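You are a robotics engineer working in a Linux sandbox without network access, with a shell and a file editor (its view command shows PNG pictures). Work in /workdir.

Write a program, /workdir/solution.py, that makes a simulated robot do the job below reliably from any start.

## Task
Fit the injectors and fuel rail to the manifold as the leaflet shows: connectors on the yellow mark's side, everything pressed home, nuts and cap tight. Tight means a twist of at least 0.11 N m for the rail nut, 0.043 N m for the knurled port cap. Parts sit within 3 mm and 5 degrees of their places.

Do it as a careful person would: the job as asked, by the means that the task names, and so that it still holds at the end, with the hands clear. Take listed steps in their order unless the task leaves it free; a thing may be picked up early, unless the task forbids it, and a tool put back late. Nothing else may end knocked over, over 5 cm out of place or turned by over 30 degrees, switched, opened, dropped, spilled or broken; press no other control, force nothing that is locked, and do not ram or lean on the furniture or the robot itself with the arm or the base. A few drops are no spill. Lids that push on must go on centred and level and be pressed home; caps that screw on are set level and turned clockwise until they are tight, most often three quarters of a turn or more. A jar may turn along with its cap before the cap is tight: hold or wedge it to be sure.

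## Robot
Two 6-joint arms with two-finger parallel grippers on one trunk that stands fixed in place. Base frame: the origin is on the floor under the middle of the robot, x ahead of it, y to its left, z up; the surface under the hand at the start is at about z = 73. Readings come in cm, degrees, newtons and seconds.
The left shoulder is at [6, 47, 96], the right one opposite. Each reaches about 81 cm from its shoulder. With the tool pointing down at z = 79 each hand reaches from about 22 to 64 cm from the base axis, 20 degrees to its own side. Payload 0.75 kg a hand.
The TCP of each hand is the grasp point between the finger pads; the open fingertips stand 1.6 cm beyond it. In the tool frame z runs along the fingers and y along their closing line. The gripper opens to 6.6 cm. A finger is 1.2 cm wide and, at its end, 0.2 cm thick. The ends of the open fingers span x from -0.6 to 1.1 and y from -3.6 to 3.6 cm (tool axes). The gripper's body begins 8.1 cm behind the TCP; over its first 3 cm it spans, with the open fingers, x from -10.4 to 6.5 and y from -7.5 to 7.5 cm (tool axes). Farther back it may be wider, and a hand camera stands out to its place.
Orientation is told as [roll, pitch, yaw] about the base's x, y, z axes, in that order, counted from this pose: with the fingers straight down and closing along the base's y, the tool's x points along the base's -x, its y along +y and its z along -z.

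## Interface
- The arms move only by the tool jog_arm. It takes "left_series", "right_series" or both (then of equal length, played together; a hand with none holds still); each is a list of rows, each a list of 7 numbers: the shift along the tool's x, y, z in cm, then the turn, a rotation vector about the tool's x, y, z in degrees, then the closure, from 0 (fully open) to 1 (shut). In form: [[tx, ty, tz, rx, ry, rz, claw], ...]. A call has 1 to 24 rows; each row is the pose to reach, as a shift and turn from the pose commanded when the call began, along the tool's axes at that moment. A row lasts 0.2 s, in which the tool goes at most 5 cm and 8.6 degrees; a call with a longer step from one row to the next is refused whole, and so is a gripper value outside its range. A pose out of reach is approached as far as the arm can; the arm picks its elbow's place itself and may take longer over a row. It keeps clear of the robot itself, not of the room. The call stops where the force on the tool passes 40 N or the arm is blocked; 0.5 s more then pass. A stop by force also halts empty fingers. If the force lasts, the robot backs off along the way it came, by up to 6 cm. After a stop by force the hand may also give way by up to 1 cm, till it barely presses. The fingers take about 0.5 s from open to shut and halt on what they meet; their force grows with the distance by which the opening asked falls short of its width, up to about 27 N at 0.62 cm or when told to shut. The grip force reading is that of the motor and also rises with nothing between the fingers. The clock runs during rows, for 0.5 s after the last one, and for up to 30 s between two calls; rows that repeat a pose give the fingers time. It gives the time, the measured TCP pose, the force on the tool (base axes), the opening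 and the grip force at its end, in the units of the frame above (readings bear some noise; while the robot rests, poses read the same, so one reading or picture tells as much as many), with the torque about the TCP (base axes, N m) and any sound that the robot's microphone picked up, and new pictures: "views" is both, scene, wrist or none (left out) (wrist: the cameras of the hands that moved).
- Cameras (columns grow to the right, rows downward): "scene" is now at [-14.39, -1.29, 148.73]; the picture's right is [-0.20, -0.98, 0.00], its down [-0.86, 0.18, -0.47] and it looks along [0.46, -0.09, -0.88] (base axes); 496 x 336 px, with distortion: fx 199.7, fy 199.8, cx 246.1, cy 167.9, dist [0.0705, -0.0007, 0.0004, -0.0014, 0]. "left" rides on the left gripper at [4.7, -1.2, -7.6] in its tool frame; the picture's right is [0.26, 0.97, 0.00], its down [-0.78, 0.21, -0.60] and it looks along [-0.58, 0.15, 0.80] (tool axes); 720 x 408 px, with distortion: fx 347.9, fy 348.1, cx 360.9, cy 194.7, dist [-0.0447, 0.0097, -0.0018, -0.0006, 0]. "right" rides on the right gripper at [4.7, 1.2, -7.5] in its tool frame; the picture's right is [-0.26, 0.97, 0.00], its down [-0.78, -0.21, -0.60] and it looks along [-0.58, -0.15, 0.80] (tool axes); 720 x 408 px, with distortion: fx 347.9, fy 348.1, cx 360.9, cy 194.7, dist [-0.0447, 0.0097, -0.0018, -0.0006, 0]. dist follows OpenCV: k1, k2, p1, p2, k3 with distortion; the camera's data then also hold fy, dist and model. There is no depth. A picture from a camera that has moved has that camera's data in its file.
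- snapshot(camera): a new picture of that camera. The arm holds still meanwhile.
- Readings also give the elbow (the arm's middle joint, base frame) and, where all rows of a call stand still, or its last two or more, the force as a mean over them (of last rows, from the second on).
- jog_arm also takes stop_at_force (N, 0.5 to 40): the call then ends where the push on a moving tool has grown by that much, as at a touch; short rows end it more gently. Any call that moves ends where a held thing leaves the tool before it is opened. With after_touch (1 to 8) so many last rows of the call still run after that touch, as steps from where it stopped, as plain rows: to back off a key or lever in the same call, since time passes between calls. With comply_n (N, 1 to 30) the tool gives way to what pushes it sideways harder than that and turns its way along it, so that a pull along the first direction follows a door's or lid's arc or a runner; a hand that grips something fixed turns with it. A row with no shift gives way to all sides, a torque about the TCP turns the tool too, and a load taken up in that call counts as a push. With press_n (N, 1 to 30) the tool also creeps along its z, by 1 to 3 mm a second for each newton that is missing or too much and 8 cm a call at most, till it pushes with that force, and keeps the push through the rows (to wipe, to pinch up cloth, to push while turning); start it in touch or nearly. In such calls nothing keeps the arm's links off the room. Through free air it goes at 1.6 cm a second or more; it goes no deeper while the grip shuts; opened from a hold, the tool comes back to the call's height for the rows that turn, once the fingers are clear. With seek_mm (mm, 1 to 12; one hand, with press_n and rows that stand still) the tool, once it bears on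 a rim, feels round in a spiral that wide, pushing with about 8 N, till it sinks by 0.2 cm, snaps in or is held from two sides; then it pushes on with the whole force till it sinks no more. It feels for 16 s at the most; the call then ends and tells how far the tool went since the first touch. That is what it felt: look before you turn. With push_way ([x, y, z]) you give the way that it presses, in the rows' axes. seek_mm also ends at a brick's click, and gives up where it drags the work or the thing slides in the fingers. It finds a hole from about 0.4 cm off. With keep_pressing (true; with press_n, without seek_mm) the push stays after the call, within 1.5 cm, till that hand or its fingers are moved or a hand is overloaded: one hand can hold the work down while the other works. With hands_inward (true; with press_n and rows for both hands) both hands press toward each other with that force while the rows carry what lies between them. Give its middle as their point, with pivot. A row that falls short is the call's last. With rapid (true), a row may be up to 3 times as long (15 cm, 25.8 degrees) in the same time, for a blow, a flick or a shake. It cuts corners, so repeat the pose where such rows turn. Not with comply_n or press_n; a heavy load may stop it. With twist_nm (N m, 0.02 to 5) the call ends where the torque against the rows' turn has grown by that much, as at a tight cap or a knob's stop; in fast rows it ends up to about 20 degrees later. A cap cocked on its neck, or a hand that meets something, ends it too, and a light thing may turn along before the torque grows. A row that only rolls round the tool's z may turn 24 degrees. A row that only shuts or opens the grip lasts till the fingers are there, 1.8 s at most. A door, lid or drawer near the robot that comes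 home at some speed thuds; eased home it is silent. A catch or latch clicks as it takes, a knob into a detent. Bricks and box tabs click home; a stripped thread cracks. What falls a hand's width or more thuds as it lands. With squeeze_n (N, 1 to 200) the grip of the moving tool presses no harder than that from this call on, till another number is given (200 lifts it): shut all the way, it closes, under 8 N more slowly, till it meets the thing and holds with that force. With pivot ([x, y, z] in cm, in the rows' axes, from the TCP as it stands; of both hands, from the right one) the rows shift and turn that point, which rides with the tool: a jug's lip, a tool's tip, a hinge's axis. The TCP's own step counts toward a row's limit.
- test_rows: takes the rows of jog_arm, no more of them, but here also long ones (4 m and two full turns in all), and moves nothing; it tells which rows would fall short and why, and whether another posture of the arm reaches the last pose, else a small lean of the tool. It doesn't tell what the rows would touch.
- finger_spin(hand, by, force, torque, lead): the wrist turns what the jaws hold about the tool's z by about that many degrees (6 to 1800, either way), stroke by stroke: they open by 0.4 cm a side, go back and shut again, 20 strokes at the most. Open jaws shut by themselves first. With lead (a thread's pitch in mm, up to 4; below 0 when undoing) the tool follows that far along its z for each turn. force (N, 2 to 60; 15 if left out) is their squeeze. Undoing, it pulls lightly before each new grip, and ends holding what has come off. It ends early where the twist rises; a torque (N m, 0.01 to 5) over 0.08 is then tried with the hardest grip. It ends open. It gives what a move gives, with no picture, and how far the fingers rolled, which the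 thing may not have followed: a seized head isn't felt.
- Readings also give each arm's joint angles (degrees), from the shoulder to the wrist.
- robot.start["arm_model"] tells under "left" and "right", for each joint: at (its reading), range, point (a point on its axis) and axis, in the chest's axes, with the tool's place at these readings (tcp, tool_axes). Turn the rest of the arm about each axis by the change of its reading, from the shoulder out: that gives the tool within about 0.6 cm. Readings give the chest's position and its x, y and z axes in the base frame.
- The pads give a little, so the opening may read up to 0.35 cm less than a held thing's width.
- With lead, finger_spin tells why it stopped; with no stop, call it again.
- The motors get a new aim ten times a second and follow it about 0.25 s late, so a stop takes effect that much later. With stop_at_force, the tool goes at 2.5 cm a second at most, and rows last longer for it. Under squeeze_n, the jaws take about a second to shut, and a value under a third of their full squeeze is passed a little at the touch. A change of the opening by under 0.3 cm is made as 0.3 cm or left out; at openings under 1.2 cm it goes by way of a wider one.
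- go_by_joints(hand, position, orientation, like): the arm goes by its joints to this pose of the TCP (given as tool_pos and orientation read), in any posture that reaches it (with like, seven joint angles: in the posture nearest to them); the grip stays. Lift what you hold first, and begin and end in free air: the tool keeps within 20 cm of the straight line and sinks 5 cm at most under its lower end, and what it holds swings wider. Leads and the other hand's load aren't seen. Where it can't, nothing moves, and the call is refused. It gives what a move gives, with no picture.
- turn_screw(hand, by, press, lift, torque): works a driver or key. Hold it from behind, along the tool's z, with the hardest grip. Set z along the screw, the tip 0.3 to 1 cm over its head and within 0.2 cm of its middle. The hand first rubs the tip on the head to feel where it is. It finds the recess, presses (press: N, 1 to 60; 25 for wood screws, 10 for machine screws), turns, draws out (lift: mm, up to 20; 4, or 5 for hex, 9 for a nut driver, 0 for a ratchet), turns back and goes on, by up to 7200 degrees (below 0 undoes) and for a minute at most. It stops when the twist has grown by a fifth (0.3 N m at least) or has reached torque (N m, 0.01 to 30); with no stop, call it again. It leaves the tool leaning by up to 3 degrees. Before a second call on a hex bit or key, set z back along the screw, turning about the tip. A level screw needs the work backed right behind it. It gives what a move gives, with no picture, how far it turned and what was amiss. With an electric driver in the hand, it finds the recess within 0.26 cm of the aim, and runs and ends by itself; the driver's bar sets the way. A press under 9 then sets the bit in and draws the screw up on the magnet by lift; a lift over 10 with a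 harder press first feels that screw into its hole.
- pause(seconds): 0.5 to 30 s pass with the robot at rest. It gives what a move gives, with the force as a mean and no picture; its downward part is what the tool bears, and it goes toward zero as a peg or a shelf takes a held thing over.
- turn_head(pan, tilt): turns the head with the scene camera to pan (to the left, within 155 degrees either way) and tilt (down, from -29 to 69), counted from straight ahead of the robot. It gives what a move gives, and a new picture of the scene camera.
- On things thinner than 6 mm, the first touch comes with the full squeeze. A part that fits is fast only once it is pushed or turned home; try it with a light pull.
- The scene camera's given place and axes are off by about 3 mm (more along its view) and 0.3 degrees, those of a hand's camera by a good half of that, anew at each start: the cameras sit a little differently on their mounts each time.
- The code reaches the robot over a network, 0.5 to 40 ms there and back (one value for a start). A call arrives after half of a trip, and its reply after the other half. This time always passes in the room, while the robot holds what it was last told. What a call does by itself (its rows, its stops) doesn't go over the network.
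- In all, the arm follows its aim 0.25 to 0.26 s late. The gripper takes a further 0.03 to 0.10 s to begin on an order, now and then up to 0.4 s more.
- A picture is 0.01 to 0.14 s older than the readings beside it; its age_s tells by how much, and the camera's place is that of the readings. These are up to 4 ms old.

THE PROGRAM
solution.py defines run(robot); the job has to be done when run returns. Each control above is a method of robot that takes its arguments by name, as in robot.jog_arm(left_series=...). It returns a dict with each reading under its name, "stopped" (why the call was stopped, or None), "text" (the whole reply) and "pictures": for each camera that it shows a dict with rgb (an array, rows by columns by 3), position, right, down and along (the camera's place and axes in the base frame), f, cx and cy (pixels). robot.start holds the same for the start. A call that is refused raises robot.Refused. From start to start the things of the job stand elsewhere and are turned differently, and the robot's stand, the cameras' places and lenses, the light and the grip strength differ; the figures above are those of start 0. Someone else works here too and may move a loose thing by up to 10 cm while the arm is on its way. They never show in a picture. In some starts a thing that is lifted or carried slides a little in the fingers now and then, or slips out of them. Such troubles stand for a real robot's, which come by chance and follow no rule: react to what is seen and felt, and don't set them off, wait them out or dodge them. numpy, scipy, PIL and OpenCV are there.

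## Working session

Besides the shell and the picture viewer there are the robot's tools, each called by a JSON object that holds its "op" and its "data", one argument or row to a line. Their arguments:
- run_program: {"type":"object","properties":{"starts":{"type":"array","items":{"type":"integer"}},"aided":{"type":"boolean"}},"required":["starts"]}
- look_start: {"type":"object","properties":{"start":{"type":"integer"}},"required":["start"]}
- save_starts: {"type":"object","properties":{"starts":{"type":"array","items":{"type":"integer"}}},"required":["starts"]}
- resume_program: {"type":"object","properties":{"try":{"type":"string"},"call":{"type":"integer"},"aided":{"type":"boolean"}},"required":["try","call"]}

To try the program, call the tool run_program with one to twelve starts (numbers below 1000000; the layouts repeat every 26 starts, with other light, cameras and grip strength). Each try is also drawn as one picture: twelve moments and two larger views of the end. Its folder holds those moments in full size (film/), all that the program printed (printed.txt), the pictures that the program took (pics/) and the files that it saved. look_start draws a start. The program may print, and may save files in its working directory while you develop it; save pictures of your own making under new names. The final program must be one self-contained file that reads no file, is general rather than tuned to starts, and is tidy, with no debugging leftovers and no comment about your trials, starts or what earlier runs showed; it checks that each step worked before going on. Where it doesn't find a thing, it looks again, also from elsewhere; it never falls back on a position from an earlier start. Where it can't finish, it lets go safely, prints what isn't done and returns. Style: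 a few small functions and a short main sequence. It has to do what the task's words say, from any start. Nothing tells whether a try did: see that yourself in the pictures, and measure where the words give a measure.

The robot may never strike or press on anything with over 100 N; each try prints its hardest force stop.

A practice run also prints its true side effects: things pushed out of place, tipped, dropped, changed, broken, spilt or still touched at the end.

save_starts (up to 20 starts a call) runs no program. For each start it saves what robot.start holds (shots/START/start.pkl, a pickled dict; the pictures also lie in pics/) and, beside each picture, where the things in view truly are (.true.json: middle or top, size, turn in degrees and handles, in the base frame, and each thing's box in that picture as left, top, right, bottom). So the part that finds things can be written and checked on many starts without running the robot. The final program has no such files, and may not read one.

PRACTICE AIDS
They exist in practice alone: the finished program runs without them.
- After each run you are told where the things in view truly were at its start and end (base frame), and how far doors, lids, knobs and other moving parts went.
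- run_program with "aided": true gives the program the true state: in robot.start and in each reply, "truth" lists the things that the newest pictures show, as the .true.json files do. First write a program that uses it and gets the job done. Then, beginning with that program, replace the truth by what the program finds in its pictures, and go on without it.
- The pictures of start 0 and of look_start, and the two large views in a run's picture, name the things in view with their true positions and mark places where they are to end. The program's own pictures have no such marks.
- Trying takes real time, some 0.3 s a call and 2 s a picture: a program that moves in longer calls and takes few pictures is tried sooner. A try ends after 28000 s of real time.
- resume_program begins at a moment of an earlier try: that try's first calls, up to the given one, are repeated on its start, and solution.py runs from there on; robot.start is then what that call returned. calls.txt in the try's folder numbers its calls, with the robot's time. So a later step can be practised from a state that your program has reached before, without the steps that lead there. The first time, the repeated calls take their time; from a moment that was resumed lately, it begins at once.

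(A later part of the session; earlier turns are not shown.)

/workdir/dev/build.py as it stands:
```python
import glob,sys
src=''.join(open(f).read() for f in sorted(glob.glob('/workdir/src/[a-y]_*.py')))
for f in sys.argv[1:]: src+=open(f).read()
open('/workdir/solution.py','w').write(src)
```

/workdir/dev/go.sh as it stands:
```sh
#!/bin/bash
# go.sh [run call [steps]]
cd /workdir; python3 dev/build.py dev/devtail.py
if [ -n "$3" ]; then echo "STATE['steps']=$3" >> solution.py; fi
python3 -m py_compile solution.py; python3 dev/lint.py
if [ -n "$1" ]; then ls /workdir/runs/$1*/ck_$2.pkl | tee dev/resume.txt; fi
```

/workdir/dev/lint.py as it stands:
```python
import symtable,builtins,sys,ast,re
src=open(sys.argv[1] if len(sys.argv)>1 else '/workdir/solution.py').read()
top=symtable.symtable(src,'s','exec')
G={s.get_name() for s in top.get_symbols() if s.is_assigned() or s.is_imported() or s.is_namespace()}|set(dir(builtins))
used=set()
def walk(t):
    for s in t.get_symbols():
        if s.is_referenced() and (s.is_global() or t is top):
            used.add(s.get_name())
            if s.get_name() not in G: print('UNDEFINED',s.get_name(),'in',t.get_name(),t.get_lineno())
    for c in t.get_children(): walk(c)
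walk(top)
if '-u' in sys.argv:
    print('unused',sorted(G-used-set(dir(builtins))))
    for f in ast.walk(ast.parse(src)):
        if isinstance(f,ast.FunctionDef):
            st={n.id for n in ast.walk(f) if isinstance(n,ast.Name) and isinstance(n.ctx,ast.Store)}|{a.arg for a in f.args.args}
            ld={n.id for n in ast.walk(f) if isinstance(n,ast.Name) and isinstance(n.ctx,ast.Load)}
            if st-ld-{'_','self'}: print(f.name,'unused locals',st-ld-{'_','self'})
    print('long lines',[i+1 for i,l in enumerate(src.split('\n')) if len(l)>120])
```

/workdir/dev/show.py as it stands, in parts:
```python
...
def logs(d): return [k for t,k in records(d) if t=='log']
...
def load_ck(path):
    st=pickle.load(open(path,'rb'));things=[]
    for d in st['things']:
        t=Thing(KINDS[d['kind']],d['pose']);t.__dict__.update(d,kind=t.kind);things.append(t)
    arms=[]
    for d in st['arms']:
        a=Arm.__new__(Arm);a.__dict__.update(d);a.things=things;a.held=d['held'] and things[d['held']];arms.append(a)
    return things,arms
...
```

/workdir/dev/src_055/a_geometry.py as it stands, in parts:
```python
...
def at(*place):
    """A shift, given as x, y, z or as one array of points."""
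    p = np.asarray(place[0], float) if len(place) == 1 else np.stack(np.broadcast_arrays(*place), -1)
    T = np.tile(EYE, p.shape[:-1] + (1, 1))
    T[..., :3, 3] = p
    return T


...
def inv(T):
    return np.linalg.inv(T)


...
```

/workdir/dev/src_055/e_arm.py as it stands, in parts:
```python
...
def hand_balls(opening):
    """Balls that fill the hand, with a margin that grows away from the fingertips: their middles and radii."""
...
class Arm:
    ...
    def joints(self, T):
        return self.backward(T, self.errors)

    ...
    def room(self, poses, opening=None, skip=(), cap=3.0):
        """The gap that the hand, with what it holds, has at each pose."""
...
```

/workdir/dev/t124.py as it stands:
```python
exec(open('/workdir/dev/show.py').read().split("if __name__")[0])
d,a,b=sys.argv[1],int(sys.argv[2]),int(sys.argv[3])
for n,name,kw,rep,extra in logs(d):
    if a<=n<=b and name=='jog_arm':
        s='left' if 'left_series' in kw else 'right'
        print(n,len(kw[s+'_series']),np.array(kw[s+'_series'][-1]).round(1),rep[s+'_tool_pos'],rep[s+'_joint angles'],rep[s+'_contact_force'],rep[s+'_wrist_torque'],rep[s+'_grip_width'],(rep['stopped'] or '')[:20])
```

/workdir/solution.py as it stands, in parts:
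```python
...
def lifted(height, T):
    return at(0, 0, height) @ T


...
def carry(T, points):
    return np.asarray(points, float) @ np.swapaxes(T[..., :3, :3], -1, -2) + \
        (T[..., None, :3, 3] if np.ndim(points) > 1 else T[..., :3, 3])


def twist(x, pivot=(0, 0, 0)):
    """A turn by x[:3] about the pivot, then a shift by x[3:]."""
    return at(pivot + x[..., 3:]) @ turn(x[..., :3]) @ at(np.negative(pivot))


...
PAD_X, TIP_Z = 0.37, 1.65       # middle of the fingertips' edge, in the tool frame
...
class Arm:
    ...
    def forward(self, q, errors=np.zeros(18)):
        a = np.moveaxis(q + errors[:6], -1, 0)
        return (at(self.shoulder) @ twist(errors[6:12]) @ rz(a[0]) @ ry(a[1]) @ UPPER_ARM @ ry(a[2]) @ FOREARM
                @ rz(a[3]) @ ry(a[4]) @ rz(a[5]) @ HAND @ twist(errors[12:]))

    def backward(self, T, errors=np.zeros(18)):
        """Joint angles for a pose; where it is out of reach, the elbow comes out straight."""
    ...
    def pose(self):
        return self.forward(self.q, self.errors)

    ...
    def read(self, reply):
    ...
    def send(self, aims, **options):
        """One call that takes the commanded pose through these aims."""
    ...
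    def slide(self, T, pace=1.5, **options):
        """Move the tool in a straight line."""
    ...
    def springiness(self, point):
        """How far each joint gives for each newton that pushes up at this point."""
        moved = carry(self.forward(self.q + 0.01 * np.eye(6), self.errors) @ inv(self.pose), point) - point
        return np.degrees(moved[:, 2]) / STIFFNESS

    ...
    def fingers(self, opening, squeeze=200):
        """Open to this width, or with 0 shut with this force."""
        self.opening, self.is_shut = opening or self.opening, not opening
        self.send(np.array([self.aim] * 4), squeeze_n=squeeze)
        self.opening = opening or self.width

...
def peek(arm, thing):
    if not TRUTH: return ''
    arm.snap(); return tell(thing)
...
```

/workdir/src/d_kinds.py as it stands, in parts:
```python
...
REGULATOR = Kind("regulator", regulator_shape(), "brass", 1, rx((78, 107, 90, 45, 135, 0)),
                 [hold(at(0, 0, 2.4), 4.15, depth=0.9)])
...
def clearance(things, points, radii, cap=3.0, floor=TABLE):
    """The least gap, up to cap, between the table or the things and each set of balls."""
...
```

```bash
cd /workdir && python3 dev/t124.py 049_start110 348 354 | cut -c1-200; awk -F'[][]' '$2>=346 && $2<=375' runs/049_start110/notes.txt | cut -c1-160; echo; python3 dev/t124.py 056_start212 1439 1448 | cut -c1-200; awk -F'[][]' '$2>=1415 && $2<=1456' runs/056_start212/notes.txt | cut -c1-200
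```

```text
348 2 [ 1.7 -0.4 -1.5  0.2  0.3 -0.2  0.6] [39.2, -14.71, 78.36] [66.3, 61.8, 0.0, 54.1, -42.0, 24.7, -136.6] [4.6, -6.7, -3.6] [0.15, 0.1, 0.09] 1.52 stopped in row 2 (le
349 2 [ 1.7 -0.4 -1.5  0.2  0.3 -0.2  0.6] [39.19, -14.55, 79.43] [66.3, 60.3, 0.0, 54.7, -40.5, 25.8, -138.4] [7.5, -20.5, -10.3] [-0.15, -0.04, -0.2] 2.57 
350 17 [ -5.4 -41.2 -26.6  41.1  -1.2 -97.5   0. ] [55.08, 27.63, 99.89] [28.7, 16.6, 0.0, 85.8, -24.5, 52.6, -83.2] [13.8, -7.7, 0.2] [-0.08, -0.22, -0.18] 6.55 
351 16 [  11.8  -34.5  -15.4   36.5   21.5 -111.6    0. ] [26.67, 55.39, 102.71] [-16.1, -25.7, 0.0, 121.5, -6.7, 84.3, -19.8] [7.2, 1.9, 3.1] [0.2, -0.23, -0.06] 6.55 
352 18 [-16.3  40.4  22.8  -5.8  -3.9 -89.5   0.5] [41.57, -13.9, 81.4] [40.3, 34.6, 0.0, 88.0, 8.0, 53.9, -56.1] [-5.3, -4.4, 3.4] [-0.21, 0.23, 0.05] 3.08 
[347]    ! jog_arm stopped in row 4 (left hand): the force on the tool passed its limit at 40 N (the readings are from after the stop); 
[347] TROUBLE the left arm was stopped: stopped in row 4 (left hand): the force on the tool passed its limit at 40 N (the readings are from after the stop); the
[347] CHECKPOINT trouble cpu 72
[348]    ! jog_arm stopped in row 2 (left hand): the force on the tool passed its limit at 40 N (the readings are from after the stop); 
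[354] manifold 0.66 [-0.01  0.01 -0.03] [ 0.07 -0.28 -0.09]
[354] before press | true [41.6, -14.0] z [76.8, 78.3] tilt 11 yaw 146 mine-true [-0.2  0.5 -0.3]
[358] settle [0.15 0.02]
[364] push 5.5 [ 6. 12. 18. 20. 32.] [0.26 0.52 0.6  0.61 0.63] [-0.05  0.13] [ 0.5  0.2 37.2]
[365] pressed -0.26 tilt 8.07
[373] manifold 0.72 [-0.02  0.06 -0.08] [ 0.04 -0.29 -0.06]
[373] manifold 0.71 [ 0.03 -0.02 -0.05] [ 0.49 -0.06  0.16]
[373] check seat seal True 2 0.91 0.71 [ 0.05 -0.   -0.07] 1 -0.0 | true [41.5, -14.0] z [76.8, 77.9] tilt 0 yaw 145 mine-true [-0.   0.5 -0.1]
[373] DONE seal | true [41.5, -14.0] z [76.8, 77.9] tilt 0 yaw 145 mine-true [-0.1  0.5  0. ]
[373] CHECKPOINT before seal cpu 73

1439 4 [-0.1 -0.1 -0.1  0.2  0.2 -0.1  1. ] [35.61, 15.48, 75.44] [34.0, 42.0, 0.0, 94.1, 34.1, 59.2, 51.8] [-8.8, 6.7, 4.0] [0.12, 0.25, -0.22] 4.05 
1440 2 [-0.4 -0.   0.6  0.   0.  -0.   1. ] [35.86, 15.42, 74.93] [33.8, 42.9, 0.0, 93.5, 34.3, 58.8, 51.5] [-7.9, 5.3, 4.5] [0.14, 0.26, -0.22] 4.05 
1441 4 [-0.  -0.   0.   0.   0.  -0.   0.3] [35.92, 15.38, 74.95] [33.7, 42.9, 0.0, 93.5, 34.6, 58.6, 51.4] [-6.6, 4.4, 5.0] [0.14, 0.27, -0.21] 4.64 
1442 4 [-0.  -0.   0.   0.   0.  -0.   0.3] [35.92, 15.38, 74.95] [33.7, 42.9, 0.0, 93.5, 34.6, 58.6, 51.4] [-7.2, 5.7, 4.8] [0.1, 0.27, -0.19] 4.64 
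1443 4 [-0. -0.  0.  0.  0. -0.  0.] [35.95, 15.38, 74.96] [33.7, 42.9, 0.0, 93.5, 34.7, 58.6, 51.0] [-3.8, 2.9, 3.2] [0.11, 0.28, -0.2] 6.44 
1444 3 [ 2.1 -0.2 -3.8  0.7 -0.5  0.8  0. ] [35.73, 15.57, 76.94] [33.8, 40.5, 0.0, 93.5, 33.1, 61.7, 55.5] [12.5, -10.1, -21.2] [0.34, 0.41, 0.11] 6.52 
1445 7 [ 4.3 -0.  -7.5  0.1 -0.6 -1.4  0. ] [35.27, 16.28, 77.85] [33.6, 39.4, 0.0, 93.6, 31.5, 64.6, 56.6] [-0.5, 4.4, 7.0] [-0.36, -0.3, -0.11] 6.32 stopped in row 4 (le
1446 6 [ 4.1  0.3 -7.1  1.  -0.8 -0.   0. ] [35.16, 16.19, 84.64] [33.8, 31.3, 0.0, 92.7, 29.6, 72.3, 64.4] [-1.3, 0.3, -7.6] [-0.14, -0.21, 0.18] 6.44 
1447 13 [  3.1  -3.7   5.6 -36.8 -44.4  39.8   0. ] [34.02, 9.83, 82.04] [61.1, 49.8, 0.0, 63.5, -19.1, 92.5, 57.9] [-9.9, 16.7, 1.8] [-0.14, 0.04, -0.01] 6.44 
[1418] inspect regulator [0.5] [60.13 26.12 75.75] 107.16 | true [56.6, 25.3] z [71.7, 78.3] tilt 107 yaw 139 mine-true [1.2 0.2 0. ]
[1418] plan regulator left relay cost 0.1 3.7 pitch 112.5 top True hold w4.15s0.0
[1421] hover 0.66 0.71 [-0.05 -0.01 -0.11] [ 0.08 -0.05 -0.2 ]
[1424] hover 0.64 0.75 [ 0.    0.01 -0.  ] [ 0.02  0.02 -0.08]
[1430] settle [0.2  0.2  0.15 0.11 0.1 ]
[1431] shut 4.05 32.7 [-0.2  -0.15  0.03] [ 0.27 -0.34  0.06]
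[1434] in hand 1.0 [-0.08  0.01 -0.12] [-0.52  1.02 -0.02]
[1434]    in hand 106 | true [56.7, 25.3] z [74.5, 81.1] tilt 107 yaw 142 mine-true [ 1.2  0.3 -0.1]
[1437] in hand 1.03 [-0.    0.01 -0.  ] [ 0.26 -0.07  0.04]
[1437]    in hand 78 | true [35.6, 15.1] z [75.3, 80.7] tilt 79 yaw 71 mine-true [ 1.1  0.4 -0. ]
[1439] settle [0.14]
[1445]    ! jog_arm stopped in row 4 (left hand): the force on the tool passed its limit at 40 N (the readings are from after the stop); 
[1445] no view the left arm was stopped: stopped in row 4 (left hand): the force on the tool passed its limit at 40 N (the readings are from after the stop); the commanded pose is now the measured one
[1449] inspect regulator [0.56] [38.84 16.63 74.6 ] 78.16 | true [35.9, 14.6] z [72.5, 77.6] tilt 78 yaw 45 mine-true [ 1.2  0.4 -0. ]
[1449] plan regulator right direct cost 0.54 0.13 pitch 22.5 top True hold w4.15s0.0
[1454] hover 0.76 0.51 [-0.16 -0.05 -0.01] [0.3  0.   1.04]
```

```bash
cd /workdir && grep -B6 -A3 "TROUBLE" runs/056_start213/notes.txt | grep -v -E "CHECKPOINT|manifold" | cut -c1-190; grep "plan stroke\|plan nut" runs/056_start213/notes.txt | tail -12
```

```text
[1147]    in hand 0 | true [60.6, 8.1] z [88.9, 89.9] tilt 1 yaw 179 mine-true [ 0.6 -0.4  0.1]
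[1150] settle [0.53 0.1 ]
[1152] in hand 0.99 [ 0.02  0.01 -0.01] [-0.08 -0.29 -0.02]
[1152]    in hand 0 | true [60.5, 8.0] z [87.4, 88.4] tilt 1 yaw 178 mine-true [ 0.7 -0.4  0.1]
[1156] TROUBLE the left hand is held up
[1159] in hand 0.95 [-0.04 -0.    0.04] [0.03 0.08 0.01]
[1159]    in hand 0 | true [48.3, 12.8] z [76.4, 77.4] tilt 0 yaw -167 mine-true [ 0.5 -0.3  0.1]
--
[1380] settle [0.21 0.1 ]
[1383] stroke -0.02 (-0 w1.33 M-0.21 d0.00) (-74 w1.33 M0.23 d0.01)
[1385] settle [0.13]
[1388] stroke -0.04 (-0 w1.33 M-0.05 d0.00) (-75 w1.33 M0.13 d0.03)
[1390] settle [0.16]
[1391] width 2.34 1.5
[1391] TROUBLE the fingers missed the nut
--
[1415] settle [0.32 0.07]
[1418] stroke -0.05 (0 w1.33 M0.14 d0.00) (-75 w1.33 M0.20 d0.04)
[1420] settle [0.12]
[1423] stroke -0.08 (0 w1.33 M-0.17 d0.00) (-75 w1.33 M0.06 d0.05)
[1427] settle [0.24 0.39 0.03]
[1428] width 2.34 1.5
[1428] TROUBLE the fingers missed the nut
--
[1447] settle [0.18]
[1450] stroke -0.06 (0 w1.33 M0.20 d0.00) (-60 w1.33 M0.05 d0.09)
[1452] settle [0.16]
[1456] stroke -0.07 (0 w1.33 M0.08 d0.00) (-33 w1.33 M-0.03 d0.04*) (-35 w1.33 M-0.06 d0.05*)
[1458] settle [0.14]
[1459] width 2.34 1.5
[1459] TROUBLE the fingers missed the nut
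[1098] plan nut right relay cost 0.09 8.6 pitch 30.0 top True hold w1.50s0.0
[1131] plan nut left direct cost 0.0 5.29 pitch 30.0 top False hold w1.50s0.0
[1173] plan nut right relay cost 0.0 8.59 pitch 22.5 top False hold w1.50s0.0
[1205] plan nut left direct cost 0.03 5.29 pitch 30.0 top False hold w1.50s0.0
[1233] plan stroke left 0.41 37.5 5
[1399] plan stroke left 0.85 37.5 5
[1436] plan stroke left 0.99 30.0 4
[1467] plan stroke left 0.87 30.0 4
[1504] plan nut left relay cost 0.02 9.31 pitch 15.0 top False hold w1.50s0.0
[1534] plan nut right direct cost 0.13 6.02 pitch 30.0 top False hold w1.50s0.0
[1567] plan stroke right 0.48 37.5 5
[1926] plan stroke left 0.09 22.5 8
```

```bash
cd /workdir && ls runs/056_start223/ck_* && cat > dev/exp_jam.py <<'E'

def assemble(b):
    arm = b.busy
    arm.fingers(OPEN)
    print('width', arm.width, arm.force)
    z = arm.pose[2, 3]; aim, spring = arm.backward(arm.aim), arm.springiness(carry(arm.pose, (PAD_X, 0, TIP_Z)))
    for f in range(8, 50, 4):
        arm.send(arm.forward(np.tile(aim + f * spring, (2, 1))))
        print(f, round(arm.pose[2, 3] - z, 2), arm.force, arm.width, bool(arm.reply['stopped']))
        if arm.pose[2, 3] > z + 1 or arm.reply['stopped']: break
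    print(peek(arm, b.work))
    raise SystemError('enough')
    yield
E
dev/go.sh 056_start223 154; cat dev/exp_jam.py >> solution.py; echo "OPEN=1.8" >> solution.py; python3 dev/t124.py 056_start213 1149 1157 | cut -c1-200
```

```text
runs/056_start223/ck_113.pkl
runs/056_start223/ck_154.pkl
/workdir/runs/056_start223/ck_154.pkl
1149 4 [-0.1  0.2  0.1 -0.1 -0.1 -0.1  1. ] [60.31, 7.5, 88.6] [41.4, 61.8, 0.0, 26.1, -19.4, 69.5, 41.7] [14.1, -12.4, -4.2] [-0.1, 0.09, 0.01] 1.48 
1150 4 [-0.5 -0.1 -0.8 -0.  -0.  -0.   1. ] [60.28, 7.37, 89.67] [41.4, 61.7, 0.0, 24.5, -19.2, 70.8, 41.4] [21.8, -19.5, -1.0] [0.06, 0.28, 0.06] 1.48 
1153 1 [ 0.3  0.   0.7 -0.1  0.1 -0.1  1. ] [60.31, 7.37, 88.96] [41.4, 61.8, 0.0, 25.6, -19.3, 69.7, 41.8] [21.6, -19.8, -1.1] [0.08, 0.37, 0.1] 1.48 
1154 4 [-0.   0.   0.   0.1 -0.2 -0.3  1. ] [60.42, 7.32, 88.72] [41.3, 62.4, 0.0, 24.9, -19.2, 69.7, 42.1] [24.1, -21.7, -1.2] [0.1, 0.32, 0.08] 1.48 
1155 4 [-0.   0.1 -0.2 -0.  -0.  -0.   1. ] [60.31, 7.44, 88.88] [41.3, 61.7, 0.0, 25.9, -19.1, 69.5, 42.1] [24.0, -21.2, -2.1] [0.09, 0.35, 0.06] 1.48 
1156 4 [-0. -0.  0. -0. -0. -0.  1.] [60.51, 7.3, 90.45] [41.4, 61.7, 0.0, 23.3, -19.3, 71.0, 41.7] [8.6, -8.1, 2.0] [0.07, 0.25, 0.07] 1.48 
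1157 12 [ 18.2   4.7   4.1  -7.5   2.9 -11.9   1. ] [47.67, 12.05, 78.47] [48.7, 42.8, 0.0, 84.0, -36.6, 43.5, 85.7] [1.6, -1.0, 3.1] [-0.07, -0.08, -0.06] 1.48 
```

{"op": "resume_program", "data": {
  "try": "056_start223",
  "call": 154,
  "aided": true
}}

```text
start 223: the program ran to its end; ended at 321 s after 10 calls; force stops 2, the hardest at 40 N; side effects: w seal is still touched; picture: runs/057_start223/film.png
truly, at the start (base frame, cm): orange injector seal middle [55.2, 22.9, 73.5], turned 60.0 degrees; orange injector seal middle [44.2, 16.8, 73.5], turned -160.0 degrees; orange injector seal middle [54.7, 38.7, 73.5], turned 71.0 degrees; rail spacer middle [67.9, -42.3, 74.2], turned 13.0 degrees; rail spacer middle [46.8, -35.6, 74.2], turned -43.0 degrees; red fuel rail middle [43.7, -3.1, 75.3], turned -92.0 degrees; tested injector middle [45.0, 42.7, 73.9], turned 100.0 degrees; tested injector middle [53.2, 31.8, 73.9], turned -85.0 degrees; tested injector middle [65.5, 50.3, 73.9], turned 130.0 degrees; tested injector middle [48.3, 23.4, 73.9], turned -115.0 degrees; rail nut middle [37.0, -22.1, 73.5], turned -41.0 degrees; pressure regulator middle [70.0, 27.3, 75.1], turned -147.0 degrees; knurled port cap middle [52.2, -11.8, 73.8], turned 146.0 degrees
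truly, at the end (base frame, cm): orange injector seal middle [56.5, -4.0, 77.5], turned -131.0 degrees; rail spacer middle [67.9, -42.3, 74.2], turned 13.0 degrees; rail spacer middle [46.8, -35.6, 74.2], turned -43.0 degrees; red fuel rail middle [43.7, -3.1, 75.3], turned -92.0 degrees; tested injector middle [45.0, 42.7, 73.9], turned 100.0 degrees; tested injector middle [53.2, 31.8, 73.9], turned -85.0 degrees; tested injector middle [65.5, 50.3, 73.9], turned 130.0 degrees; tested injector middle [48.3, 23.4, 73.9], turned -115.0 degrees; rail nut middle [37.0, -22.1, 73.5], turned -41.0 degrees; rail nut middle [47.2, -31.6, 73.5], turned 5.0 degrees; pressure regulator middle [70.0, 27.3, 75.1], turned -147.0 degrees; knurled port cap middle [52.2, -11.8, 73.8], turned 146.0 degrees; leaflet middle [88.3, -2.1, 86.3], turned -73.0 degrees; drilled board middle [63.0, 32.5, 74.2], turned -90.0 degrees
width 1.46 [-2.4  0.7 -3.6]
8 -0.01 [ -4.5   2.3 -10.4] 1.46 False
12 0.0 [ -2.4   2.3 -13.9] 1.46 False
16 -0.0 [-17.3  12.8 -13.9] 1.48 False
20 0.01 [-16.   12.8 -17.8] 1.48 False
24 -0.01 [-3.9  3.3 -0.6] 1.48 True
| true [56.5, -4.0] z [76.8, 78.2] tilt 9 yaw -131 mine-true [ 0.   0.3 -0.4]
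 (most recent call last):
  File "solution.py", line 2171, in run
    _run(robot)
    ~~~~^^^^^^^
  File "solution.py", line 2062, in run
    for name in assemble(bench):
                ~~~~~~~~^^^^^^^
  File "solution.py", line 2187, in assemble
    raise SystemError('enough')
SystemError: enough
```

```bash
cd /workdir && cat > dev/exp_jam.py <<'E'

def assemble(b):
    arm = b.busy
    arm.fingers(OPEN)
    print('width', arm.width, arm.force)
    start = arm.pose; z = start[2, 3]; tip = carry(start, (PAD_X, 0, TIP_Z))
    for h in (0.5, 1, 1.5, 2, 3):
        with suppress(Trouble):
            arm.slide(lifted(h, start))
        print(h, round(arm.pose[2, 3] - z, 2), arm.force, arm.width, bool(arm.reply['stopped']))
        if arm.pose[2, 3] > z + 0.3 or arm.reply['stopped']: break
    arm.fingers(2.6)
    print(arm.width, peek(arm, b.work))
    return []
def leave(b): pass
E
dev/go.sh 056_start223 154; cat dev/exp_jam.py >> solution.py; echo "OPEN=1.48" >> solution.py
```

```text
/workdir/runs/056_start223/ck_154.pkl
```

{"op": "resume_program", "data": {
  "try": "056_start223",
  "call": 154,
  "aided": true
}}

```text
start 223: the program ran to its end; ended at 324 s after 8 calls; force stops 2, the hardest at 40 N; side effects: w seal is still touched; picture: runs/058_start223/film.png
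truly, at the start (base frame, cm): orange injector seal middle [55.2, 22.9, 73.5], turned 60.0 degrees; orange injector seal middle [44.2, 16.8, 73.5], turned -160.0 degrees; orange injector seal middle [54.7, 38.7, 73.5], turned 71.0 degrees; rail spacer middle [67.9, -42.3, 74.2], turned 13.0 degrees; rail spacer middle [46.8, -35.6, 74.2], turned -43.0 degrees; red fuel rail middle [43.7, -3.1, 75.3], turned -92.0 degrees; tested injector middle [45.0, 42.7, 73.9], turned 100.0 degrees; tested injector middle [53.2, 31.8, 73.9], turned -85.0 degrees; tested injector middle [65.5, 50.3, 73.9], turned 130.0 degrees; tested injector middle [48.3, 23.4, 73.9], turned -115.0 degrees; rail nut middle [37.0, -22.1, 73.5], turned -41.0 degrees; pressure regulator middle [70.0, 27.3, 75.1], turned -147.0 degrees; knurled port cap middle [52.2, -11.8, 73.8], turned 146.0 degrees
truly, at the end (base frame, cm): orange injector seal middle [56.5, -4.0, 77.5], turned -131.0 degrees; rail spacer middle [67.9, -42.3, 74.2], turned 13.0 degrees; rail spacer middle [46.8, -35.6, 74.2], turned -43.0 degrees; red fuel rail middle [43.7, -3.1, 75.3], turned -92.0 degrees; tested injector middle [45.0, 42.7, 73.9], turned 100.0 degrees; tested injector middle [53.2, 31.8, 73.9], turned -85.0 degrees; tested injector middle [65.5, 50.3, 73.9], turned 130.0 degrees; tested injector middle [48.3, 23.4, 73.9], turned -115.0 degrees; rail nut middle [37.0, -22.1, 73.5], turned -41.0 degrees; pressure regulator middle [70.0, 27.3, 75.1], turned -147.0 degrees; knurled port cap middle [52.2, -11.8, 73.8], turned 146.0 degrees; leaflet middle [88.3, -2.1, 86.3], turned -73.0 degrees; drilled board middle [63.0, 32.5, 74.2], turned -90.0 degrees
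width 1.48 [-3.8  0.9 -3.2]
0.5 -0.0 [ 27.9 -23.  -15.7] 1.48 False
1 -0.02 [-4.2  3.2 -1.2] 1.48 True
1.48 | true [56.5, -4.0] z [76.8, 78.2] tilt 9 yaw -131 mine-true [ 0.   0.3 -0.4]
Not fitted: seal, seal, seal, seal, injector, injector, injector, injector, spacer, spacer, rail, nut, nut, regulator, cap
```

```bash
cd /workdir && cat > dev/exp_jam.py <<'E'

def assemble(b):
    arm = b.busy
    arm.fingers(OPEN)
    print('width', arm.width, arm.force)
    start = arm.aim; z = arm.pose[2, 3]; tip = carry(start, (PAD_X, 0, TIP_Z))
    spring = arm.springiness(carry(arm.pose, (PAD_X, 0, TIP_Z)))
    rock = arm.backward(twist(np.outer((1, 1, 0, -1, -1, 0), (0, 0, ROCK, 0, 0, 0)), tip) @ start)
    for f in range(8, 50, 3):
        arm.send(arm.forward(rock + f * spring))
        print(f, round(arm.pose[2, 3] - z, 2), arm.force, arm.width, bool(arm.reply['stopped']))
        if arm.pose[2, 3] > z + 0.4 or arm.reply['stopped']: break
    arm.fingers(2.6)
    print(arm.width, peek(arm, b.work))
    return []
def leave(b): pass
E
dev/go.sh 056_start223 154; cat dev/exp_jam.py >> solution.py; echo "OPEN=1.48; ROCK=0" >> solution.py
```

```text
/workdir/runs/056_start223/ck_154.pkl
```

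{"op": "resume_program", "data": {
  "try": "056_start223",
  "call": 154,
  "aided": true
}}

```text
start 223: the program ran to its end; ended at 335 s after 14 calls; force stops 2, the hardest at 40 N; side effects: w seal is still touched; picture: runs/059_start223/film.png
truly, at the start (base frame, cm): orange injector seal middle [55.2, 22.9, 73.5], turned 60.0 degrees; orange injector seal middle [44.2, 16.8, 73.5], turned -160.0 degrees; orange injector seal middle [54.7, 38.7, 73.5], turned 71.0 degrees; rail spacer middle [67.9, -42.3, 74.2], turned 13.0 degrees; rail spacer middle [46.8, -35.6, 74.2], turned -43.0 degrees; red fuel rail middle [43.7, -3.1, 75.3], turned -92.0 degrees; tested injector middle [45.0, 42.7, 73.9], turned 100.0 degrees; tested injector middle [53.2, 31.8, 73.9], turned -85.0 degrees; tested injector middle [65.5, 50.3, 73.9], turned 130.0 degrees; tested injector middle [48.3, 23.4, 73.9], turned -115.0 degrees; rail nut middle [37.0, -22.1, 73.5], turned -41.0 degrees; pressure regulator middle [70.0, 27.3, 75.1], turned -147.0 degrees; knurled port cap middle [52.2, -11.8, 73.8], turned 146.0 degrees
truly, at the end (base frame, cm): orange injector seal middle [56.5, -4.0, 77.5], turned -131.0 degrees; rail spacer middle [67.9, -42.3, 74.2], turned 13.0 degrees; rail spacer middle [46.8, -35.6, 74.2], turned -43.0 degrees; red fuel rail middle [43.7, -3.1, 75.3], turned -92.0 degrees; tested injector middle [45.0, 42.7, 73.9], turned 100.0 degrees; tested injector middle [53.2, 31.8, 73.9], turned -85.0 degrees; tested injector middle [65.5, 50.3, 73.9], turned 130.0 degrees; tested injector middle [48.3, 23.4, 73.9], turned -115.0 degrees; rail nut middle [37.0, -22.1, 73.5], turned -41.0 degrees; rail nut middle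 [47.2, -31.6, 73.5], turned 5.0 degrees; pressure regulator middle [70.0, 27.3, 75.1], turned -147.0 degrees; knurled port cap middle [52.2, -11.8, 73.8], turned 146.0 degrees; leaflet middle [88.3, -2.1, 86.3], turned -73.0 degrees; drilled board middle [63.0, 32.5, 74.2], turned -90.0 degrees
width 1.48 [-3.8  0.9 -3.2]
8 0.0 [-6.7  4.9 -9.7] 1.48 False
11 -0.01 [  4.3  -2.2 -12.9] 1.48 False
14 -0.01 [ -7.1   5.8 -15. ] 1.48 False
17 0.01 [ -7.1   5.7 -17.2] 1.48 False
20 0.02 [-24.6  20.4 -17.4] 1.48 False
23 0.02 [-24.3  20.3 -20.5] 1.48 False
26 0.02 [-21.4  18.2 -22.6] 1.48 False
29 -0.01 [-4.3  3.5 -0.9] 1.48 True
1.48 | true [56.5, -4.0] z [76.8, 78.2] tilt 9 yaw -131 mine-true [ 0.   0.3 -0.4]
Not fitted: seal, seal, seal, seal, injector, injector, injector, injector, spacer, spacer, rail, nut, nut, regulator, cap
```

```bash
cd /workdir && python3 - <<'E'
exec(open('/workdir/dev/show.py').read().split("if __name__")[0])
for d in ('056','057','059'):
    print(d,[(n,rep['left_grip_width'],rep['left_grip_force']) for n,name,kw,rep,extra in logs(d+'_start223') if 146<=n<=160 and name=='jog_arm'])
E
dev/go.sh 056_start223 154; cat dev/exp_jam.py >> solution.py; echo "OPEN=1.48; ROCK=6" >> solution.py
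```

```text
056 [(147, 1.48, 10.1), (148, 1.46, 10.1), (149, 1.46, 10.2), (150, 1.43, 9.7), (151, 1.43, 9.7), (152, 1.43, 10.2), (153, 1.48, 0.0), (154, 1.48, 0.0), (155, 1.48, 0.0), (156, 1.48, 0.0)]
057 [(157, 1.46, 0.1), (158, 1.46, 0.0), (159, 1.46, 0.1), (160, 1.48, 0.0)]
059 [(157, 1.48, 0.1), (158, 1.48, 0.1), (159, 1.48, 0.1), (160, 1.48, 0.1)]
/workdir/runs/056_start223/ck_154.pkl
```

{"op": "resume_program", "data": {
  "try": "056_start223",
  "call": 154,
  "aided": true
}}

```text
start 223: the program ran to its end; ended at 320 s after 7 calls; force stops 1, the hardest at 40 N; side effects: none; picture: runs/060_start223/film.png
truly, at the start (base frame, cm): orange injector seal middle [55.2, 22.9, 73.5], turned 60.0 degrees; orange injector seal middle [44.2, 16.8, 73.5], turned -160.0 degrees; orange injector seal middle [54.7, 38.7, 73.5], turned 71.0 degrees; rail spacer middle [67.9, -42.3, 74.2], turned 13.0 degrees; rail spacer middle [46.8, -35.6, 74.2], turned -43.0 degrees; red fuel rail middle [43.7, -3.1, 75.3], turned -92.0 degrees; tested injector middle [45.0, 42.7, 73.9], turned 100.0 degrees; tested injector middle [53.2, 31.8, 73.9], turned -85.0 degrees; tested injector middle [65.5, 50.3, 73.9], turned 130.0 degrees; tested injector middle [48.3, 23.4, 73.9], turned -115.0 degrees; rail nut middle [37.0, -22.1, 73.5], turned -41.0 degrees; pressure regulator middle [70.0, 27.3, 75.1], turned -147.0 degrees; knurled port cap middle [52.2, -11.8, 73.8], turned 146.0 degrees
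truly, at the end (base frame, cm): orange injector seal middle [56.5, -4.0, 77.6], turned -136.0 degrees; rail spacer middle [67.9, -42.3, 74.2], turned 13.0 degrees; rail spacer middle [46.8, -35.6, 74.2], turned -43.0 degrees; red fuel rail middle [43.7, -3.1, 75.3], turned -92.0 degrees; tested injector middle [45.0, 42.7, 73.9], turned 100.0 degrees; tested injector middle [53.2, 31.8, 73.9], turned -85.0 degrees; tested injector middle [48.3, 23.4, 73.9], turned -115.0 degrees; rail nut middle [37.0, -22.1, 73.5], turned -41.0 degrees; rail nut middle [47.2, -31.6, 73.5], turned 5.0 degrees; pressure regulator middle [70.0, 27.3, 75.1], turned -147.0 degrees; knurled port cap middle [52.2, -11.8, 73.8], turned 146.0 degrees; leaflet middle [88.3, -2.1, 86.3], turned -73.0 degrees; drilled board middle [63.0, 32.5, 74.2], turned -90.0 degrees
width 1.48 [-3.8  0.9 -3.2]
8 1.16 [ 19.5 -15.8  -9. ] 1.46 False
2.65 | true [56.5, -4.0] z [76.8, 78.3] tilt 9 yaw -136 mine-true [ 0.   0.3 -0.5]
Not fitted: seal, seal, seal, seal, injector, injector, injector, injector, spacer, spacer, rail, nut, nut, regulator, cap
```

```bash
cd /workdir && cat dev/ed.py && python3 - <<'E'
exec(open('/workdir/dev/show.py').read().split("if __name__")[0])
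np.set_printoptions(precision=2,suppress=True,linewidth=200)
things,arms=load_ck('runs/056_start207/ck_1520.pkl')
a=arms[1]
L={n:rep for n,name,kw,rep,extra in logs('056_start207')}
a.sounds=[];a.read(dict(L[1509],text=''))
c=(a.pose@inv(a.grip))[:3,3]
share = np.linspace(0, 1, 25)[1:, None]
print(a.joints(twist(share * (0, 0, -60, 0, 0, -0.2), c) @ a.pose)[::3],a.errors[:6])
things,arms=load_ck(sorted(__import__('glob').glob('runs/056_start212/ck_14[01]*.pkl'))[0])
a=arms[0];a.sounds=[];a.held=None
L={n:rep for n,name,kw,rep,extra in logs('056_start212')}
a.read(dict(L[1442],text=''))
reg=[t for t in things if t.kind is REGULATOR]
for o in (4.65,5.15,6.45):
    print(o,a.room(lifted(np.arange(8),a.pose),o,reg),a.room(a.pose@at(0,0,-np.arange(8.)),o,reg))
for t in things:
    if t not in reg:
        p,r=hand_balls(6.4);g=clearance([t],carry(lifted(np.arange(8),a.pose),p),r,floor=-99)
        if g.min()<1: print(t.kind.name,g)
E
```

```text
import glob
def sub(old,new,count=1):
    hits=[f for f in glob.glob('/workdir/src/*.py') if old in open(f).read()]
    assert len(hits)==1,(old[:70],hits)
    s=open(hits[0]).read();assert count==0 or s.count(old)==count,(old[:70],s.count(old))
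    open(hits[0],'w').write(s.replace(old,new))
def func(start,new):
    """replace the def/class that begins with this text"""
    hits=[f for f in glob.glob('/workdir/src/*.py') if start in open(f).read()]
    assert len(hits)==1,(start,hits)
    L=open(hits[0]).read().split('\n');i=next(k for k,l in enumerate(L) if start in l)
    ind=len(L[i])-len(L[i].lstrip());j=i+1
    while j<len(L) and (not L[j].strip() or len(L[j])-len(L[j].lstrip())>ind): j+=1
    while not L[j-1].strip(): j-=1
    if not new.strip():
        while j<len(L) and not L[j].strip(): j+=1
    open(hits[0],'w').write('\n'.join(L[:i]+(new.strip('\n').split('\n') if new.strip() else [])+L[j:]))
[[ 42.51  47.22  69.49  69.55  25.27 -89.77]
 [ 44.79  45.37  73.24  73.1   16.36 -88.78]
 [ 47.25  44.28  75.46  74.93   7.56 -85.75]
 [ 49.82  43.94  76.23 -14.11  -0.25   8.31]
 [ 52.4   44.33  75.56 -84.27   7.83  83.5 ]
 [ 54.87  45.46  73.42 -82.28  16.6   86.39]
 [ 57.16  47.36  69.78 -78.64  25.44  87.34]
 [ 59.2   50.08  64.5  -74.79  34.42  87.61]] [-1.48 -0.14 -0.48  3.72  1.12  0.58]
4.65 [-1.28 -0.5   0.1   0.94  1.81  2.68  3.    3.  ] [-1.28 -0.99 -0.67 -0.26  0.17  0.86  1.69  2.53]
5.15 [-1.11 -0.51  0.12  0.96  1.82  2.67  3.    3.  ] [-1.11 -0.88 -0.68 -0.27  0.16  0.85  1.69  2.53]
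6.45 [-0.56 -0.31  0.31  1.09  1.9   2.72  3.    3.  ] [-0.56 -0.52 -0.35 -0.12  0.2   0.84  1.68  2.52]
rail [-0.6  -0.34  0.29  1.07  1.89  2.72  3.    3.  ]
```

```bash
cd /workdir && ls runs/056_start212/ | grep ck_1[34].. ; python3 - <<'E'
exec(open('/workdir/dev/show.py').read().split("if __name__")[0])
np.set_printoptions(precision=2,suppress=True,linewidth=200)
things,arms=load_ck(sorted(__import__('glob').glob('runs/056_start212/ck_14[01]?.pkl'))[0])
a=arms[0];a.sounds=[];a.held=None
L={n:rep for n,name,kw,rep,extra in logs('056_start212')}
a.read(dict(L[1442],text=''))
reg=[t for t in things if t.kind is REGULATOR]
for o in (4.65,5.15,6.45):
    print(o,a.room(lifted(np.arange(8),a.pose),o,reg),a.room(a.pose@at(0,0,-np.arange(8.)),o,reg))
for t in things:
    if t not in reg:
        p,r=hand_balls(6.4);g=clearance([t],carry(lifted(np.arange(8),a.pose),p),r,floor=-99)
        if g.min()<1: print(t.kind.name,g)
print(a.pose)
E
python3 dev/show.py 056_start212 1437 1449 full
```

```text
ck_141.pkl
ck_1411.pkl
ck_1495.pkl
4.65 [0.63 0.56 0.26 0.17 0.08 0.41 0.42 0.84] [0.63 1.01 0.92 0.9  1.13 1.3  1.69 2.19]
5.15 [ 0.63  0.55  0.04 -0.07 -0.16  0.17  0.19  0.65] [0.63 0.85 0.74 0.73 0.96 1.13 1.52 2.01]
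6.45 [ 0.63  0.16 -0.5  -0.64 -0.79 -0.41 -0.38  0.1 ] [0.63 0.5  0.35 0.34 0.55 0.72 1.16 1.6 ]
rail [ 0.63  0.19 -0.46 -0.6  -0.74 -0.37 -0.34  0.14]
[[-0.6  -0.7  -0.39 37.66]
 [-0.59  0.71 -0.39 15.56]
 [ 0.55 -0.   -0.84 75.58]
 [ 0.    0.    0.    1.  ]]
```

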